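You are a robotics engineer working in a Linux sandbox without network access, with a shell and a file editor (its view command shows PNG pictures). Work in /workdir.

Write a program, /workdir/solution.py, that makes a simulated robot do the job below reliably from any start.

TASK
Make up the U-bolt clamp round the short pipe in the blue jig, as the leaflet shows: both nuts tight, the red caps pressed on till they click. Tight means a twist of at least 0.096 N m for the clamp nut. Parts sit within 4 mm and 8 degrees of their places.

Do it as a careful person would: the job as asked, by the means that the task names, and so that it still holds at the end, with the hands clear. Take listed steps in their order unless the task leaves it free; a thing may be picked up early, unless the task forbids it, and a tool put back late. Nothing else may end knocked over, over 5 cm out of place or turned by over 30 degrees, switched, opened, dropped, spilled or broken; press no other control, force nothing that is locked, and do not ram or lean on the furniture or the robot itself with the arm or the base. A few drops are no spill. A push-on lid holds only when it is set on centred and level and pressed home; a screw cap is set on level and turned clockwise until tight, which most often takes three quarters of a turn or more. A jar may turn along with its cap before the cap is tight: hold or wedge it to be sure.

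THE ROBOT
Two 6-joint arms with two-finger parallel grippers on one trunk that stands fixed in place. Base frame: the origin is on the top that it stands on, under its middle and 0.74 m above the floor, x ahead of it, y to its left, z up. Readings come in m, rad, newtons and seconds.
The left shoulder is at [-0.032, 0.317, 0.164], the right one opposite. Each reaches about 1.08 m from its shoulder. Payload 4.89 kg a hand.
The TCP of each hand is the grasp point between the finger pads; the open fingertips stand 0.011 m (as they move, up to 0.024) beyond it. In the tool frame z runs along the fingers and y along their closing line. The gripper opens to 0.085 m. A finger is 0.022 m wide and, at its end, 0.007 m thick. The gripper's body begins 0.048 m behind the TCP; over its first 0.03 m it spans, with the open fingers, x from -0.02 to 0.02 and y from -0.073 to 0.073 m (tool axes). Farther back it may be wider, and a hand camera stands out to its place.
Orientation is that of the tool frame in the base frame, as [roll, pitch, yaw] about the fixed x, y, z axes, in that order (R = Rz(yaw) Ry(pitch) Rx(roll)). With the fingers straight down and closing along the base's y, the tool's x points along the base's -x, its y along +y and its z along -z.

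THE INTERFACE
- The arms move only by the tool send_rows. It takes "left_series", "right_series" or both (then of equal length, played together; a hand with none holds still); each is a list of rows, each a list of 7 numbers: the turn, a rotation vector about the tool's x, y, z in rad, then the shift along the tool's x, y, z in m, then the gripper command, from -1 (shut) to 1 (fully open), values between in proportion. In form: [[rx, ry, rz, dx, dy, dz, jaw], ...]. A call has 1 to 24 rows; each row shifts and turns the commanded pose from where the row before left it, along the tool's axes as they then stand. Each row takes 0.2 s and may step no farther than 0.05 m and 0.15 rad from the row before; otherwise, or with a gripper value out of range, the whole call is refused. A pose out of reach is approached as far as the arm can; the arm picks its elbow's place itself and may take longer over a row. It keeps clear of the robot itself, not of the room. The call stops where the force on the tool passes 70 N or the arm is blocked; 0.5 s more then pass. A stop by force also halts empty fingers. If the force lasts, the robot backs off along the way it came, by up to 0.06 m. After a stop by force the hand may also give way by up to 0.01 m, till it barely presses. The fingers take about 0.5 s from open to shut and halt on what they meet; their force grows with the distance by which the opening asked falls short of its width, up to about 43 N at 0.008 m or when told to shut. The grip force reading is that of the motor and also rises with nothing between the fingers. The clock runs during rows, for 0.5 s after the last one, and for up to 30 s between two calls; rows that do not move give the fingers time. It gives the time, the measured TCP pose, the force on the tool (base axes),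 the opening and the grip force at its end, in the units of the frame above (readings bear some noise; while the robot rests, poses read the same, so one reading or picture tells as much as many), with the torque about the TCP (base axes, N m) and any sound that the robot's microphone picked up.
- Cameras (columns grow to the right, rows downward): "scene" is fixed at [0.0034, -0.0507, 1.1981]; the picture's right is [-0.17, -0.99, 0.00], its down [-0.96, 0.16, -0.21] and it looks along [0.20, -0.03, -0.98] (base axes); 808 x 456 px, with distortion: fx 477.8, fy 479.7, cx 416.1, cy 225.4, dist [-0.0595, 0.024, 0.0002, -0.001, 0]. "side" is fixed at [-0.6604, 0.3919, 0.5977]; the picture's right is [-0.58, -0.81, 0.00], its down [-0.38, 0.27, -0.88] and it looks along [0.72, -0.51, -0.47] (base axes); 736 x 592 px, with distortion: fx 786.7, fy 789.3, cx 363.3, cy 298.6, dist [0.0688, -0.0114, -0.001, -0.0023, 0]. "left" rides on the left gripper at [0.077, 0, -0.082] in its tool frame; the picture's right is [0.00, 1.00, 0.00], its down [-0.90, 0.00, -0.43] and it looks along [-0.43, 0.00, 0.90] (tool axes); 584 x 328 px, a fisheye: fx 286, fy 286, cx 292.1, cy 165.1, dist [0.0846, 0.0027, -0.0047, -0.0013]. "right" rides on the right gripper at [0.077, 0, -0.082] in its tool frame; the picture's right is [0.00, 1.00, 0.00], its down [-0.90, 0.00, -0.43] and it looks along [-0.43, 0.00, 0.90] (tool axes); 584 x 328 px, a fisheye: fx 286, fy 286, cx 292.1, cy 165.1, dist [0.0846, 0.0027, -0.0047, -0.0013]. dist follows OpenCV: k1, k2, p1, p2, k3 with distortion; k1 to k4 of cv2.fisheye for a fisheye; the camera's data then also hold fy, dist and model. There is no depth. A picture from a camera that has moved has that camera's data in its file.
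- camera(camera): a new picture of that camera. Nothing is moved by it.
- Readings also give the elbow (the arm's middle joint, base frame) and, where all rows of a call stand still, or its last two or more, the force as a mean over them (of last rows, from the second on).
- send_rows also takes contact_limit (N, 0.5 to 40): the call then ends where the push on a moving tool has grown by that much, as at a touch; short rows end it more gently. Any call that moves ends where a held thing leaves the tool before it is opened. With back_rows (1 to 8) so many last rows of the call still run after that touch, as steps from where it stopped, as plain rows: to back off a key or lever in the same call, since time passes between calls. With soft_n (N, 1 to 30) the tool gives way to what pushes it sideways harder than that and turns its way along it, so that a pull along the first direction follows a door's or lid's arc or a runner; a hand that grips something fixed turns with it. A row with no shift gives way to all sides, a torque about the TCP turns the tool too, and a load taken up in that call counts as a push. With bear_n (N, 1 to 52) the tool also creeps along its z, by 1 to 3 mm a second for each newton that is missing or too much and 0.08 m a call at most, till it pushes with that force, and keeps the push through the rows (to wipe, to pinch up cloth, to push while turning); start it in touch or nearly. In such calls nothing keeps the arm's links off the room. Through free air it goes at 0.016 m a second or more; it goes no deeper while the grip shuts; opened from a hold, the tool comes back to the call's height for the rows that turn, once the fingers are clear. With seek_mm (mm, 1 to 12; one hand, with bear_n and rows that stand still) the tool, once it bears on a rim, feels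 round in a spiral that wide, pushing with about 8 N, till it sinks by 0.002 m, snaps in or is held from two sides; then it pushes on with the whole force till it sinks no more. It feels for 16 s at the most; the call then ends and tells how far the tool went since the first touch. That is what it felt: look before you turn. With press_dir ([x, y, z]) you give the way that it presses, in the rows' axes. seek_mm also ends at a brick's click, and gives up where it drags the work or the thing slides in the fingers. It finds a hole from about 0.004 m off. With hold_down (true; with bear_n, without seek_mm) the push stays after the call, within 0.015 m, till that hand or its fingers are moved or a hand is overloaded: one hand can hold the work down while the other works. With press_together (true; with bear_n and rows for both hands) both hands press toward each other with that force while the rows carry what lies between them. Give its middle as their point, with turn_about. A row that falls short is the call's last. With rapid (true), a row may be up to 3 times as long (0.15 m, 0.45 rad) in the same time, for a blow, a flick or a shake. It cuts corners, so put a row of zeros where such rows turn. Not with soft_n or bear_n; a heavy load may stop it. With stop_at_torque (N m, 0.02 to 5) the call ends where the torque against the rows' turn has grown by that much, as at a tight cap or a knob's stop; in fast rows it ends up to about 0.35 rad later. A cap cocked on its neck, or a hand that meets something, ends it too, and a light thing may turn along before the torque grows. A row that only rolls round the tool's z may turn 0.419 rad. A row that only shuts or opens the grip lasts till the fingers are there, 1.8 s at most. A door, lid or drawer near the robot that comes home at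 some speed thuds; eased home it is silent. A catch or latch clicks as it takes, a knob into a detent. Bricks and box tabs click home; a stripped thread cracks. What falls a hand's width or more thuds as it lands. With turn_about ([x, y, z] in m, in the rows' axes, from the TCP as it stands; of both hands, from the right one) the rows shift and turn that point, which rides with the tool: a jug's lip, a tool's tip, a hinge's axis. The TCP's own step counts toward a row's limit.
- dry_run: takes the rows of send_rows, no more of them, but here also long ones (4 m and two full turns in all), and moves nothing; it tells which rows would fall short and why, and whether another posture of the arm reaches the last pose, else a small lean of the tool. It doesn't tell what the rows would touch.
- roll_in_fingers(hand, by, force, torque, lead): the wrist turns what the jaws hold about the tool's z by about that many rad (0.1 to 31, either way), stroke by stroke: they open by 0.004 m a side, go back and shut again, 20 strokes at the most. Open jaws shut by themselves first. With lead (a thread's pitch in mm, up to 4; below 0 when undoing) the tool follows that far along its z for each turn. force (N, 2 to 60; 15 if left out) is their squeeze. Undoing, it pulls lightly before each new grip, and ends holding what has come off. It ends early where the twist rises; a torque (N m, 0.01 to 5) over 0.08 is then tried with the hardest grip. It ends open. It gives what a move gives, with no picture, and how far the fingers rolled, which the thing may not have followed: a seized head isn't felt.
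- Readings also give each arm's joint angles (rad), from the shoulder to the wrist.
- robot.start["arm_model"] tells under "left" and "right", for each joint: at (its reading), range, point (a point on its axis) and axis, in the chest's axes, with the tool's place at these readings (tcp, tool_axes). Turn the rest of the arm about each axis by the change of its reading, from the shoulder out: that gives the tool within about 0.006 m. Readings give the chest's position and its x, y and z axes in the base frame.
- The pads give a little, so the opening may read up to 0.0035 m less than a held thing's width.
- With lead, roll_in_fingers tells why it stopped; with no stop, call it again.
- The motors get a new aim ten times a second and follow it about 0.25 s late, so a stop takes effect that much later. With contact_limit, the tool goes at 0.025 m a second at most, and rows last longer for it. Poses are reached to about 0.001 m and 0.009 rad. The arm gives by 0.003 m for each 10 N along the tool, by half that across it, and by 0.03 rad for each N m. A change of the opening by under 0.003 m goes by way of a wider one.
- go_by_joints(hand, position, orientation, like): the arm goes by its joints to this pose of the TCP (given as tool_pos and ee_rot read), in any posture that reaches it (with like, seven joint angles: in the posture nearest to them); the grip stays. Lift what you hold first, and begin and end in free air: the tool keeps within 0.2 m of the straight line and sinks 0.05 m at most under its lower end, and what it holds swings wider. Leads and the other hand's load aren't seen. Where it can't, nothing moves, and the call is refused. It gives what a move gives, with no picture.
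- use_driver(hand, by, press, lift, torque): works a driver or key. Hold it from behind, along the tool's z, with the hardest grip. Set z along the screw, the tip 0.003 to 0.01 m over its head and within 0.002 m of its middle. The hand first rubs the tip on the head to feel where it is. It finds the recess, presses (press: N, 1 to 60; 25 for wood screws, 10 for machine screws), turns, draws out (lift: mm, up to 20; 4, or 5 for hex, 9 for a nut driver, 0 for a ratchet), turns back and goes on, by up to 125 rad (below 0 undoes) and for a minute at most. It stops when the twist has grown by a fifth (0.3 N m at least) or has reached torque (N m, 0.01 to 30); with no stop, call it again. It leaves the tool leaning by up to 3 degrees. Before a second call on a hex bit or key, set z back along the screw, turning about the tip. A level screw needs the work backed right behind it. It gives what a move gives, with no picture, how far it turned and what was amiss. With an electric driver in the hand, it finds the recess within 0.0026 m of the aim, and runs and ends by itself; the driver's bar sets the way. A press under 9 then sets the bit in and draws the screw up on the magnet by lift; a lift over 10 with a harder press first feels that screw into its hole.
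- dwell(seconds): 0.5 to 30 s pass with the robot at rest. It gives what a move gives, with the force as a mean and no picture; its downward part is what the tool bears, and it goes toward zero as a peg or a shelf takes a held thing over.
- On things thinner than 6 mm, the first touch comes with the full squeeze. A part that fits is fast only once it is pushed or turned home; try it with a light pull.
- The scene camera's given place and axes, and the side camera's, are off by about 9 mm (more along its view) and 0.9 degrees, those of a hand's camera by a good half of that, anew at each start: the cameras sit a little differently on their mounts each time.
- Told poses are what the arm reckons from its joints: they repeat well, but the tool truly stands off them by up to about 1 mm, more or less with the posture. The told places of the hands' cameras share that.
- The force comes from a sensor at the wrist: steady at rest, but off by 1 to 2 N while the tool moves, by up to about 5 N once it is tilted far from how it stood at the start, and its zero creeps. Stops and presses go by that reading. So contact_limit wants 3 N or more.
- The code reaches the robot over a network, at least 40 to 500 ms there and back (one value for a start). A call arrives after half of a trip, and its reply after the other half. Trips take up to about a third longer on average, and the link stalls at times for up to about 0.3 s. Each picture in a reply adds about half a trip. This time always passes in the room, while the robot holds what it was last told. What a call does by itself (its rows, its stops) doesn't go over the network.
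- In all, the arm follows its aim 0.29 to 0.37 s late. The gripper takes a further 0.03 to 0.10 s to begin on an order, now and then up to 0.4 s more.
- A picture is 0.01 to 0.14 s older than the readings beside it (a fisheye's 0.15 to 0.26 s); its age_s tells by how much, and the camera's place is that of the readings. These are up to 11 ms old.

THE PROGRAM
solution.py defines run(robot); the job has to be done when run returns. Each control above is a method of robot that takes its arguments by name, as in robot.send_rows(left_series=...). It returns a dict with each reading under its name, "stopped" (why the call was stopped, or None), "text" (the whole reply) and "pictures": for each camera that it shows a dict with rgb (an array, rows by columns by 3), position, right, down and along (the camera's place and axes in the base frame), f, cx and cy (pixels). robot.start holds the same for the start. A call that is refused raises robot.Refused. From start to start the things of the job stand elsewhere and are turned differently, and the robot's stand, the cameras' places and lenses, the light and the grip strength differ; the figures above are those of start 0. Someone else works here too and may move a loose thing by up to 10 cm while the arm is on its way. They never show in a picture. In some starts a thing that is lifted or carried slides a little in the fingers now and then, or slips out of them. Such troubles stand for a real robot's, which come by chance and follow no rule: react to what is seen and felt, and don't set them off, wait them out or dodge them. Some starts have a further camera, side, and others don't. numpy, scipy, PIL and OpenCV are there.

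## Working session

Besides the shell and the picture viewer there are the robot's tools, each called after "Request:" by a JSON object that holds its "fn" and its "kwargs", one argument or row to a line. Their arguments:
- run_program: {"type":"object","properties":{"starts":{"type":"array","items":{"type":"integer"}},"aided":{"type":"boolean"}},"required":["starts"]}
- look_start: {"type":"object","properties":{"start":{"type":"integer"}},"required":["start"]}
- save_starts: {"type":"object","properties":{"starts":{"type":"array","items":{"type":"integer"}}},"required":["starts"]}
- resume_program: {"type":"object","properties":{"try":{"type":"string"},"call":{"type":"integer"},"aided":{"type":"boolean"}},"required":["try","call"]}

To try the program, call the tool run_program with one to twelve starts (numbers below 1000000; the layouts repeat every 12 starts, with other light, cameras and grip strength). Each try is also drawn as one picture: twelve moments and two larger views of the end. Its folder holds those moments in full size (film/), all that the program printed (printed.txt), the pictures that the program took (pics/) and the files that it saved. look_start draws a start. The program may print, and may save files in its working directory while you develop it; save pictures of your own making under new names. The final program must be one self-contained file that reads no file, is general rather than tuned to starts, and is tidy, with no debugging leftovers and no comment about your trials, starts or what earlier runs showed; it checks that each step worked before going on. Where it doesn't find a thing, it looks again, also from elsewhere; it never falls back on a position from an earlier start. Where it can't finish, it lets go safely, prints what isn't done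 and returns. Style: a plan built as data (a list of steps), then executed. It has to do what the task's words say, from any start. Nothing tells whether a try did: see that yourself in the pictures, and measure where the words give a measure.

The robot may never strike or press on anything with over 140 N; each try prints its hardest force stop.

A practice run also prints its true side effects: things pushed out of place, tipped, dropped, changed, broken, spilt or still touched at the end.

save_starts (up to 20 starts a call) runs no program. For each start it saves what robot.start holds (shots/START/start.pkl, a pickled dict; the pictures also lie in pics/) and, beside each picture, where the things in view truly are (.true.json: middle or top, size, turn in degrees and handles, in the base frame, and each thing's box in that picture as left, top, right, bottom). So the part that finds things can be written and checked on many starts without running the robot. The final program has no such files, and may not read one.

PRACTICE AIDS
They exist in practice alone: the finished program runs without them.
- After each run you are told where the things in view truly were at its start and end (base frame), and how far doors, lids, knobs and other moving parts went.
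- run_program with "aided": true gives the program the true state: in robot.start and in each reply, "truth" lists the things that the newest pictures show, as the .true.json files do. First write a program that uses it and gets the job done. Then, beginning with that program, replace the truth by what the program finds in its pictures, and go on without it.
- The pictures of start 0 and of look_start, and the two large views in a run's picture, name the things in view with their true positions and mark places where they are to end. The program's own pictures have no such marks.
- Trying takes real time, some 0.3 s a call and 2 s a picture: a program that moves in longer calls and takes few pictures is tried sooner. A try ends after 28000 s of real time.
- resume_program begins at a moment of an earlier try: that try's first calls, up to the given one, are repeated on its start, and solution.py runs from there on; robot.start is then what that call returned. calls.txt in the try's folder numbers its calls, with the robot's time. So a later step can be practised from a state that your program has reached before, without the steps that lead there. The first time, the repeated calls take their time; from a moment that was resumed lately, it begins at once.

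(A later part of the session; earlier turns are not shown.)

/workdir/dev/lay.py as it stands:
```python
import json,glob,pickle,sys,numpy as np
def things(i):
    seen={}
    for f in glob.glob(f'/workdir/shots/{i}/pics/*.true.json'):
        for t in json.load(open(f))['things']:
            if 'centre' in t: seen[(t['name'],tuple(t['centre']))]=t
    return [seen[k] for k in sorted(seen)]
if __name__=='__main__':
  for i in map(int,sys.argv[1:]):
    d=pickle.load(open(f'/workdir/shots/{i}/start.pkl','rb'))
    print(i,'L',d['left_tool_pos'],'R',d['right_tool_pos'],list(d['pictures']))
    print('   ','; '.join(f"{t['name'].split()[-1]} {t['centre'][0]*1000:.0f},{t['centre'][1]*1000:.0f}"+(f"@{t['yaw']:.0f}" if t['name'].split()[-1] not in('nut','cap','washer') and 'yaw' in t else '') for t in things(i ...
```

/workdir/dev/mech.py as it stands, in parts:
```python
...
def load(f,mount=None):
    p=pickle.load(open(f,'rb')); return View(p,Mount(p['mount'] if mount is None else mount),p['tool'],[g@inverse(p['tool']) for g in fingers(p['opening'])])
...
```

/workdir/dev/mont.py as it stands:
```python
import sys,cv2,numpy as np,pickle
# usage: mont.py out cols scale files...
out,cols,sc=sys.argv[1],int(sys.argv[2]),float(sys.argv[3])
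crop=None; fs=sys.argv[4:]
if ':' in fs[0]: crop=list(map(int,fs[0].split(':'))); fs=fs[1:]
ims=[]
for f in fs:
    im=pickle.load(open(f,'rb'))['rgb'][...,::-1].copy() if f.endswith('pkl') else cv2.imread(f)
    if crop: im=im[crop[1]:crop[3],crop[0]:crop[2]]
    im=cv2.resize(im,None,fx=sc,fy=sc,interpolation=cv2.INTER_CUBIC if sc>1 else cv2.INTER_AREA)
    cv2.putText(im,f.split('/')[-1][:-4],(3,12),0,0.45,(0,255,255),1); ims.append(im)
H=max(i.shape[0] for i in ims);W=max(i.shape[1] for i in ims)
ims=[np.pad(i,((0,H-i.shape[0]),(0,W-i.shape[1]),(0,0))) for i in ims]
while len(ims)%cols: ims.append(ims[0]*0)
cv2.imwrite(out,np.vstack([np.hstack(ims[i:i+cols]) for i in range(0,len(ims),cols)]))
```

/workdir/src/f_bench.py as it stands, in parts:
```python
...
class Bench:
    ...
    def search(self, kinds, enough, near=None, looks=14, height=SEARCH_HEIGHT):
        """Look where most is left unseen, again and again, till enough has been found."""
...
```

```bash
cd /workdir && cat dev/mech.py; python - <<'E'
import pickle,glob
d=pickle.load(open(sorted(glob.glob('runs/014_start31/v*search.pkl'))[2],'rb'))
print({k:(v if k not in('rgb','truth') else '...') for k,v in d.items()})
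for t in d['truth']: print(t)
E
ls runs/014_start31; python dev/lay.py 0 1 2 3 4 5 6 7 8 9 10 11
```

```text
import pickle,time
for f in 'a_geometry b_shapes c_vision d_motion'.split(): exec(compile(open(f'/workdir/old/src1/{f}.py').read(),f,'exec'))
np.set_printoptions(precision=4,suppress=True,linewidth=200)
SH={'jig':jig_shape(),'u-bolt':ubolt_shape(),'short pipe':pipe_shape(),'saddle':saddle_shape(),'clamp washer':washer_shape(),'clamp nut':nut_shape(),'red thread cap':cap_shape(),'black holder':holder_shape(),'washer board':board_shape()}
def fingers(op):
    half,tip=op/2,fingertip(op)
    return [hull(np.vstack([corners((-.012,.012),(s*half,s*(half+.009)),[tip+.001]),corners((-.012,.012),(s*half,s*(half+.035)),[-.04])])) for s in(-1,1)]
class Cell:
    def __init__(s,robot):
        s.robot=robot; s.last=robot.start; s.n=0; s.truth=robot.start.get('truth',[]); s.arms={h:Arm(s,h) for h in HANDS}; s.wall=.54; s.leaf=hull(corners([.3,.7],[-.4,.3],[0,.27]))
    def true(s,name,k=0):
        t=sorted([t for t in s.truth if t['name']==name],key=lambda t:-t['centre'][1])[k]
        yaw=np.radians(t['yaw'])+(0 if name in('saddle',) else PI/2)
        return frame([*t['centre'][:2],max(0,t['foot_top_z'][0])],Z*yaw)
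class Arm:
    def __init__(s,c,h):
        s.c=c; s.hand=h; s.aim=s.tool; s.opening=s.read('opening') if s.read('grasp_force')<3 else 0; s.mount=frame([.077,0,-.081])@turned(Y,-0.445)@turned(Z,PI/2)
    def read(s,k): return s.c.last[s.hand+'_'+k]
    @property
    def tool(s): return frame(s.read('tool_pos'),Rotation.from_euler('xyz',s.read('ee_rot')).as_rotvec())
    @property
    def joints(s): return np.delete(s.read('joint angles'),2)
    def show(s,tag=''):
        l=s.c.last; d=difference(s.aim,s.tool)
        print(f'#{s.c.n}',tag,s.hand[0],l['t'],s.tool[:3,3],'err',(d[0]*1000).round(1),'F',s.read('contact_force'),'T',s.read('torque'),'op',s.read('opening'),s.read('grasp_force'),(l['stopped'] or '')[:90],{k:v for k,v in l.items() if not k.startswith(('left_','right_','chest')) and 'joints allow' not in k and 'stopped' not in k and k not in('t','stopped','text','pictures','truth','arm_model')} or '')
    def call(s,name,**kw):
        s.c.last=getattr(s.c.robot,name)(**kw); s.c.n+=1; return s.c.last
    def send(s,poses,tag='',**kw):
        for i in range(0,len(poses),24):
            r=s.call('send_rows',**{s.hand+'_series':rows_between(s.aim,poses[i:i+24],s.opening)},**kw); s.aim=poses[i:i+24][-1]
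            if r['stopped'] or 'out of reach' in r['text'] or 'bear_n' in kw: s.show(tag); s.aim=s.tool; return r
        s.show(tag); return r
    def space(s,slab=.1):
        o=[a for a in s.c.arms.values() if a is not s][0]; _,a,b=forward(o.hand,o.joints)
        return Space(s.hand,hand_balls(s.read('opening')),np.vstack([MAST,np.c_[a[0],b[0],LINK_RADII]]),[np.array([[0,-1,0,s.c.wall]]),np.array([[-1,0,0,.6]]),s.c.leaf,hull(corners([.17,.7],[-1,-.59],[0,.26]))],[np.array([[0,0,1,-slab]])],.01)
    def go(s,goal):
        if goal.shape==(4,4): goal=backward(s.hand,goal)[0]
        sp=s.space(); c=sp.clearance(goal)[0]
        if c<0: print('tight goal',c); assert c>-0.012
        s.send(poses_along(s.hand,sp.route(s.joints,goal))[1:]+[forward(s.hand,goal)[0][0]]*2,'go'); s.aim=s.tool
    def glide(s,goal,step=.03,**kw): return s.send(straight(s.aim,goal,step)+[goal]*(not kw),'glide',**kw)
    def rise(s,dz,**kw): return s.glide(moved(s.aim,dz*Z),**kw)
    def grip(s,op): s.opening=op; s.send([s.aim],'grip')
    def look(s,tag=''):
        r=s.c.robot.camera(camera=s.hand); s.c.n+=1; p=r['pictures'][s.hand]; tool=s.tool
        tool[:3,:3]=Rotation.from_matrix(np.column_stack([p['right'],p['down'],p['along']])).as_matrix()@(turned(Y,-0.445)@turned(Z,PI/2))[:3,:3].T
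        pickle.dump(dict(p,tool=tool,hand=s.hand,opening=s.read('opening'),truth=r.get('truth'),mount=s.mount),open(f'v{s.c.n:03d}_{tag}.pkl','wb'))
        s.c.seen=r.get('truth')
        return View(p,s,tool,[f@inverse(tool) for f in fingers(s.read('opening'))])
def draw(view,items,name):
    k=3; im=cv2.resize(view.lens['rgb'][...,::-1],None,fx=k,fy=k,interpolation=cv2.INTER_CUBIC)
    for shape,pose in items:
        pts,_=view.outline(shape,pose)
        for u in view.project(carry(pose,pts)): cv2.circle(im,tuple(np.round((u+.5)*k-.5).astype(int).tolist()),1,(0,255,0),-1)
    cv2.imwrite(name,im)
def calibrate(arm,views,jig,screens=()):
    shape=SH['jig']; found=[]
    for v in views:
        pose,sup=max((fit(shape,moved(jig,d),[v],[.01,.01,.005,0,0,.02],screens,reaches=(8,5,3,2)) for d in corners((-.004,.004),(-.004,.004),[0])),key=lambda r:r[1]); found.append(v.matches(shape,pose,2,screens)); print('view',pose[:3,3],sup)
    m0=arm.mount; x=np.zeros(9)
    def put(x):
        arm.mount=m0@frame(x[:3]*.004,x[3:6]*.007); return moved(jig,[x[6]*.02,x[7]*.02,0],Z*x[8]*.05)
    def err(x):
        pose=put(x); return np.concatenate([misfit(v,pose,m)*m[3] for v,m in zip(views,found)]+[.3*x])
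    for r in(2,1.5,1.5):
        x=least_squares(err,x,loss='soft_l1',f_scale=.4).x; pose=put(x); found=[v.matches(shape,pose,r,screens) for v in views]
        print('cal',x[:3]*4,x[3:6]*7,pose[:3,3],x[8]*50,np.median(np.abs(err(x))))
    return pose
def over(p,z,yaw,tilt=0): return frame([p[0],p[1],z],Z*yaw)@DOWN@turned(Y,tilt)
def heading(T): return np.arctan2(T[1,0],T[0,0])
def best(arm,poses,up=.08):
    J=backward(arm.hand,poses); sp=arm.space(-1); sp.gap=.002; c=np.minimum(sp.clearance(J),sp.clearance(backward(arm.hand,[moved(p,up*Z) for p in poses])))
    cost=np.where(c>0,np.abs((J-arm.joints)*JOINT_COST).sum(1)+0.1*J[:,5]**2,99); assert cost.min()<99,c
    return int(cost.argmin())

def pick(c,a,name,k,yaws,op,w,tipz,off=0,up=.08):
    T=c.true(name,k); sh=SH[name]
    G=[turned(Z,y)@over([0,0],tipz+fingertip(w),0)@frame(-off*X) for y in yaws]; G=G[best(a,[T@g for g in G],up)]
    a.opening=op; H=T@G; H[2,3]=.135 if name!='u-bolt' else .14; a.go(H); 
    if name!='u-bolt': a.glide(moved(P:=T@G,.05*Z))
    v=a.look(name.split()[-1])
    P,sup=fit(sh,T,[v],[.003,.003,0,0,0,.1*(len(yaws)<8)]); print(name,'fit-true',difference(T,P),sup); draw(v,[(sh,P)],f'o{c.n:03d}.png')
    a.glide(moved(P@G,.035*Z)); a.glide(P@G,step=.005,contact_limit=5); a.grip(0); grip=inverse(a.tool)@P
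    a.rise(.03,step=.01); a.rise(max(.145,a.aim[2,3]+.06)-a.aim[2,3]); v=a.look('held')
    Q,sup=fit(sh,v.tool@grip,[v],[.003,.001,0,0,0,0],axes=v.tool[:3,:3]); print('held',difference(grip,inverse(v.tool)@Q),sup,grip[:3,3]); draw(v,[(sh,Q)],f'o{c.n:03d}.png')
    return inverse(G)
def report(c,jig):
    for t in c.seen:
        if 'centre' in t and length(np.array(t['centre'][:2])-jig[:2,3])<.05: print('   ',list(t.values()))
def place(c,a,jig,grip,T,yaws,above,op):
    G=[T@turned(Z,y)@inverse(grip) for y in yaws]; G=G[best(a,G)]
    H=moved(G,above*Z); a.go(moved(H,max(0,.145-H[2,3])*Z)); a.look('before'); a.glide(H)
    a.glide(moved(G,-.004*Z),step=.005,contact_limit=6); a.look('down'); report(c,jig)
    if op: a.grip(op); a.rise(.14-a.aim[2,3]); a.look('after'); report(c,jig)
def begin(robot):
    c=Cell(robot); import sys; sys.path.insert(0,'/workdir/dev'); import lay,os
    k=int(os.getcwd().split('start')[-1].split('_')[0])%12; c.truth=lay.things(k)
    t=[t for t in c.truth if t['name']=='leaflet'][0]
    c.leaf=hull(carry(frame([*t['centre'][:2],0],Z*np.radians(t['yaw']+90)),np.vstack([corners((-.0965,.0965),(-.21,.21),[0]),corners((.085,.0965),(-.21,.21),[.267])])))
    return c,c.arms['left'],c.arms['right']
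class Mount:
    def __init__(s,m): s.mount=m
def load(f,mount=None):
    p=pickle.load(open(f,'rb')); return View(p,Mount(p['mount'] if mount is None else mount),p['tool'],[g@inverse(p['tool']) for g in fingers(p['opening'])])
def zoom(view,centre,items=(),half=32,k=6,screens=()):
    c=np.round(view.project(np.array(centre))).astype(int); o=c-half
    im=cv2.warpAffine(view.lens['rgb'][...,::-1],np.array([[k,0,-k*o[0]+(k-1)/2],[0,k,-k*o[1]+(k-1)/2]]),(2*half*k,)*2,flags=cv2.INTER_CUBIC)
    for shape,pose in items:
        pts,_=view.outline(shape,pose,screens)
        for u in view.project(carry(pose,pts)): cv2.circle(im,tuple(np.round((u-o+.5)*k-.5).astype(int).tolist()),1,(0,255,0),-1)
    return im
def sheet(ims,cols,name='/tmp/m.png'):
    ims=list(ims)
    while len(ims)%cols: ims.append(ims[0]*0)
    cv2.imwrite(name,np.vstack([np.hstack(ims[i:i+cols]) for i in range(0,len(ims),cols)]))
def dims(make,p0,obs,slack,reaches=(3,2,1.5,1.5,1.5),screens=()):
    """fit shape parameters (mm) + one pose per observation [(views,guess)]"""
    p=np.array(p0,float); poses=[g for _,g in obs]; idx=np.nonzero(slack)[0]; n=len(idx); sl=np.array(slack)
    for r in reaches:
        sh=make(*p); poses=[fit(sh,g,vs,slack,screens,reaches=(r,))[0] for (vs,_),g in zip(obs,poses)]
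        A=[];b=[];W=[]
        for k,((vs,_),P) in enumerate(zip(obs,poses)):
            for v in vs:
                m=v.matches(sh,P,r,screens); e=misfit(v,P,m); J=np.zeros((len(e),len(p)+n*len(obs)))
                def allp(s):
                    s2=Shape(); s2.edges,s2.bars=s.edges,s.bars; return s2.outline(carry(inverse(P),v.eye))[0]
                a0=allp(sh); ids=length(m[0][:,None]-a0).argmin(1)
                for i in range(len(p)):
                    q=p.copy(); q[i]+=1e-3; J[:,i]=(misfit(v,P,(allp(make(*q))[ids],*m[1:]))-e)/1e-3
                for j,i in enumerate(idx):
                    d=np.zeros(6); d[i]=sl[i]*1e-2; J[:,len(p)+k*n+j]=(misfit(v,nudged(P,d,np.eye(3)),m)-e)/1e-2
                A.append(J);b.append(e);W.append(m[3]/np.sqrt(1+(e/(r/2))**2))
        A=np.vstack(A);b=np.concatenate(b);W=np.concatenate(W); A=A*W[:,None]
        p-=np.linalg.solve(A.T@A+.5*np.eye(A.shape[1]),A.T@(b*W))[:len(p)]
    print(p.round(2),'rms',np.sqrt(((b*W)**2).sum()/(W**2).sum()).round(2)); return make(*p),poses
import glob
def pic(run,n): return load(glob.glob(f'/workdir/runs/{run:03d}_*/v{n:03d}*')[0])

STUDS=Shape()
for y in(-28,28): STUDS.bar((0,y,-12),(0,y,-1),5.95,1.5).ring((0,y,0),5.3)
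def studs(v,jig):
    G=jig@frame([0,0,.096])
    return max((fit(STUDS,moved(G,d*Y),[v],[.001,.002,0,0,0,.02],reaches=(3,2,1.5)) for d in(-.0012,0,.0012)),key=lambda r:r[1])
def settle(a,goal,tol=.00025):
    for _ in range(4):
        e=goal[:3,3]-a.tool[:3,3]
        if length(e[:2])<tol: break
        a.send([moved(a.aim,e)]*2,'settle')
    a.aim=goal
{'position': array([ 0.246 , -0.1789,  0.2973]), 'right': array([0.0028, 1.    , 0.0012]), 'down': array([ 0.9804, -0.003 ,  0.1974]), 'along': array([ 1.974e-01,  7.000e-04, -9.804e-01]), 'f': 286.0, 'cx': 292.1, 'cy': 165.1, 'fy': 286.0, 'dist': array([ 0.0846,  0.0027, -0.0047, -0.0013]), 'model': 'fisheye', 'age_s': 0.178, 'rgb': '...', 'tool': array([[-9.69392167e-01,  3.44468786e-04, -2.45517226e-01,
         3.00000000e-01],
       [ 4.75053121e-04,  9.99999775e-01, -4.72651422e-04,
        -1.79700000e-01],
       [ 2.45517008e-01, -5.74818310e-04, -9.69392113e-01,
         2.00400000e-01],
       [ 0.00000000e+00,  0.00000000e+00,  0.00000000e+00,
         1.00000000e+00]]), 'hand': 'right', 'opening': 0.0044, 'joints': array([ 0.319, -0.267,  2.138,  1.635,  1.494,  0.312]), 'truth': '...', 'mount': array([[ 0.05738333, -0.9019372 , -0.4280379 ,  0.07324438],
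       [ 0.99830965,  0.04788009,  0.03294452, -0.00198983],
       [-0.0092194 , -0.42920483,  0.90316013, -0.08136662],
       [ 0.        ,  0.        ,  0.        ,  1.        ]]), 'grip': None, 'load': None, 'jig': array([[ 0.99855949, -0.05365578,  0.        ,  0.19026558],
       [ 0.05365578,  0.99855949,  0.        , -0.07955169],
       [ 0.        ,  0.        ,  1.        ,  0.        ],
       [ 0.        ,  0.        ,  0.        ,  1.        ]]), 'things': [('leaflet', array([[ 0.99968141, -0.02524058,  0.        ,  0.36004185],
       [ 0.02524058,  0.99968141,  0.        ,  0.02670121],
       [ 0.        ,  0.        ,  1.        ,  0.        ],
       [ 0.        ,  0.        ,  0.        ,  1.        ]])), ('jig', array([[ 0.99855949, -0.05365578,  0.        ,  0.19026558],
       [ 0.05365578,  0.99855949,  0.        , -0.07955169],
       [ 0.        ,  0.        ,  1.        ,  0.        ],
       [ 0.        ,  0.        ,  0.        ,  1.        ]])), ('holder', array([[ 0.99616593, -0.0874839 ,  0.        ,  0.27786996],
       [ 0.0874839 ,  0.99616593,  0.        ,  0.12383416],
       [ 0.        ,  0.        ,  1.        ,  0.        ],
       [ 0.        ,  0.        ,  0.        ,  1.        ]])), ('washer board', array([[-0.01844598, -0.99982986,  0.        ,  0.29513806],
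       [ 0.99982986, -0.01844598,  0.        , -0.10908649],
       [ 0.        ,  0.        ,  1.        ,  0.        ],
       [ 0.        ,  0.        ,  0.        ,  1.        ]])), ('pipe rest', array([[ 0.99969755, -0.0245928 ,  0.        ,  0.18348678],
       [ 0.0245928 ,  0.99969755,  0.        ,  0.27318273],
       [ 0.        ,  0.        ,  1.        ,  0.        ],
       [ 0.        ,  0.        ,  0.        ,  1.        ]])), ('saddle', array([[-0.74285726, -0.66944985,  0.        ,  0.06432321],
       [ 0.66944985, -0.74285726,  0.        , -0.09813785],
       [ 0.        ,  0.        ,  1.        ,  0.        ],
       [ 0.        ,  0.        ,  0.        ,  1.        ]])), ('cap', array([[ 1.        ,  0.        ,  0.        ,  0.12830005],
       [ 0.        ,  1.        ,  0.        , -0.29983109],
       [ 0.        ,  0.        ,  1.        ,  0.        ],
       [ 0.        ,  0.        ,  0.        ,  1.        ]])), ('U-bolt', array([[ 0.99262598, -0.12121744,  0.        ,  0.28090288],
       [ 0.12121744,  0.99262598,  0.        ,  0.12801762],
       [ 0.        ,  0.        ,  1.        ,  0.007     ],
       [ 0.        ,  0.        ,  0.        ,  1.        ]]))], 'mounted': []}
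{'name': 'u-bolt', 'centre': [0.287, 0.115, 0.051], 'size': [0.07, 0.012, 0.089], 'yaw': -88.0, 'tilt': 1, 'foot_top_z': [0.007, 0.096]}
{'name': 'short pipe', 'centre': [0.278, -0.01, 0.021], 'size': [0.042, 0.084, 0.042], 'yaw': -1.0, 'tilt': 7, 'foot_top_z': [-0.003, 0.045]}
{'name': 'saddle', 'centre': [0.063, -0.096, 0.008], 'size': [0.084, 0.026, 0.016], 'yaw': -45.0, 'tilt': 0, 'foot_top_z': [0.0, 0.017]}
{'name': 'clamp washer', 'centre': [0.302, -0.264, 0.027], 'size': [0.024, 0.024, 0.002], 'yaw': -74.0, 'tilt': 0, 'foot_top_z': [0.026, 0.029]}
{'name': 'clamp washer', 'centre': [0.318, -0.318, 0.027], 'size': [0.024, 0.024, 0.002], 'yaw': -74.0, 'tilt': 0, 'foot_top_z': [0.026, 0.029]}
{'name': 'clamp nut', 'centre': [-0.018, -0.178, 0.005], 'size': [0.019, 0.022, 0.01], 'yaw': -38.0, 'tilt': 0, 'foot_top_z': [0.0, 0.01]}
{'name': 'red thread cap', 'centre': [0.291, -0.123, 0.008], 'size': [0.016, 0.016, 0.015], 'yaw': 81.0, 'tilt': 0, 'foot_top_z': [0.0, 0.015]}
{'name': 'clamp nut', 'centre': [0.291, -0.166, 0.005], 'size': [0.019, 0.022, 0.01], 'yaw': 39.0, 'tilt': 0, 'foot_top_z': [0.0, 0.01]}
{'name': 'red thread cap', 'centre': [0.116, -0.304, 0.008], 'size': [0.016, 0.016, 0.015], 'yaw': -11.0, 'tilt': 0, 'foot_top_z': [0.0, 0.015]}
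{'name': 'washer board', 'centre': [0.31, -0.291, 0.015], 'size': [0.116, 0.06, 0.03], 'yaw': -74.0, 'tilt': 0, 'foot_top_z': [0.0, 0.031]}
{'name': 'leaflet', 'centre': [0.459, 0.036, 0.133], 'size': [0.42, 0.193, 0.265], 'yaw': -89.0, 'tilt': 0, 'foot_top_z': [0.0, 0.265]}
{'name': 'black holder', 'centre': [0.287, 0.115, 0.026], 'size': [0.12, 0.07, 0.051], 'yaw': -88.0, 'tilt': 0, 'foot_top_z': [0.0, 0.051]}
cal.pkl
calls.txt
film
film.png
log.txt
pics
printed.txt
solution.py
v008_search.pkl
v011_calibrate.pkl
v013_calibrate.pkl
v015_calibrate.pkl
v017_calibrate.pkl
v019_calibrate.pkl
v024_calibrate.pkl
v026_calibrate.pkl
v028_calibrate.pkl
v030_calibrate.pkl
v032_calibrate.pkl
v034_search.pkl
v036_search.pkl
v038_search.pkl
v040_search.pkl
v042_search.pkl
v044_search.pkl
v047_search.pkl
0 L [0.3854, -0.0489, 0.3194] R [0.5092, -0.5292, 0.2602] ['scene', 'right', 'left', 'side']
    nut 131,-323; nut 238,49; leaflet 413,-57@-76; cap -4,-282; cap 65,-266; saddle 1,165@68; pipe 296,295@52; u-bolt 207,146@-82; board 171,-182@-75
1 L [0.5362, 0.1664, 0.3463] R [0.5899, -0.3191, 0.3349] ['scene', 'right', 'left', 'side']
    nut 46,-244; nut 261,-67; leaflet 463,-14@-87; cap 107,-29; cap 148,-6; saddle 283,229@131; pipe 292,64@50; u-bolt 136,124@-59
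2 L [0.3846, -0.0564, 0.3197] R [0.3062, -0.7778, 0.3254] ['scene', 'right', 'left', 'side']
    rail 115,-740@-90; nut 82,-113; nut 341,-142; leaflet 484,-165@-94; holder 115,-740@-90; cap 307,-322; cap 320,-387; saddle 305,145@-149; pipe 84,49@2; u-bolt 166,90@-87; sign 151,-740@-90
3 L [0.5165, 0.221, 0.3081] R [0.5236, -0.2018, 0.2901] ['scene', 'right', 'left', 'side']
    nut -23,-97; nut 178,-309; leaflet 471,28@-87; rest 200,290@-90; cap 167,123; cap 322,-164; saddle 310,31@48; pipe 54,249@-18; u-bolt 229,180@-90
4 L [0.5931, -0.0234, 0.2908] R [0.5134, -0.583, 0.3465] ['scene', 'right', 'left', 'side']
    nut 81,-189; nut 259,9; leaflet 438,11@-98; cap 166,-217; cap 252,-178; saddle 45,-103@112; pipe 108,107@120; u-bolt 224,102@-96
5 L [0.5539, 0.0895, 0.3628] R [0.4745, -0.2994, 0.3292] ['scene', 'right', 'left', 'side']
    nut 67,-58; nut 400,-342; leaflet 457,-29@-93; cap 194,-170; saddle 375,290@120; pipe 27,94@95; u-bolt 250,151@-76; board 232,-289@-93
6 L [0.4742, -0.019, 0.2609] R [0.4611, -0.5349, 0.3012] ['scene', 'right', 'left', 'side']
    nut -19,-347; nut 101,-229; leaflet 483,-113@-97; cap 87,-160; cap 138,-320; saddle 303,-123@-147; pipe 97,160@-114; u-bolt 285,73@-91; board 280,-268@-71
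7 L [0.3868, -0.0357, 0.3429] R [0.4835, -0.5468, 0.2678] ['scene', 'right', 'left', 'side']
    nut -18,-178; nut 291,-166; leaflet 459,36@-89; cap 116,-304; cap 291,-123; saddle 63,-96@-45; pipe 278,-10@-1; u-bolt 287,115@-88; board 310,-291@-74
8 L [0.559, 0.0496, 0.2933] R [0.4768, -0.5024, 0.3435] ['scene', 'right', 'left', 'side']
    nut 52,-273; nut 88,-69; leaflet 446,-94@-81; cap 154,-219; cap 282,-94; saddle 60,255@143; pipe 245,42@-111; u-bolt 157,113@-63; board 257,-309@-76
9 L [0.5557, 0.0754, 0.3107] R [0.566, -0.5713, 0.2598] ['scene', 'right', 'left', 'side']
    nut 4,-281; nut 129,-259; leaflet 472,-113@-89; cap 234,-211; cap 241,-176; saddle 319,187@80; pipe 316,292@110; u-bolt 201,88@-61
10 L [0.5396, 0.1533, 0.3499] R [0.5282, -0.302, 0.304] ['scene', 'right', 'left', 'side']
    nut 100,-110; nut 259,-117; leaflet 458,-69@-87; cap 23,-109; cap 110,-26; saddle 54,109@76; pipe 371,317@-90; u-bolt 260,150@-72; board 220,-248@-114
11 L [0.3885, -0.0177, 0.2675] R [0.5132, -0.2825, 0.2715] ['scene', 'right', 'left', 'side']
    nut 78,-129; nut 277,-163; leaflet 428,-63@-95; rest 200,240@-90; cap 82,-89; cap 235,-405; saddle 329,287@5; pipe 40,274@-8; u-bolt 171,108@-120
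```

```bash
cd /workdir && python dev/mont.py /tmp/m.png 3 1 runs/014_start31/v*.pkl
```

```text
(no output)
```

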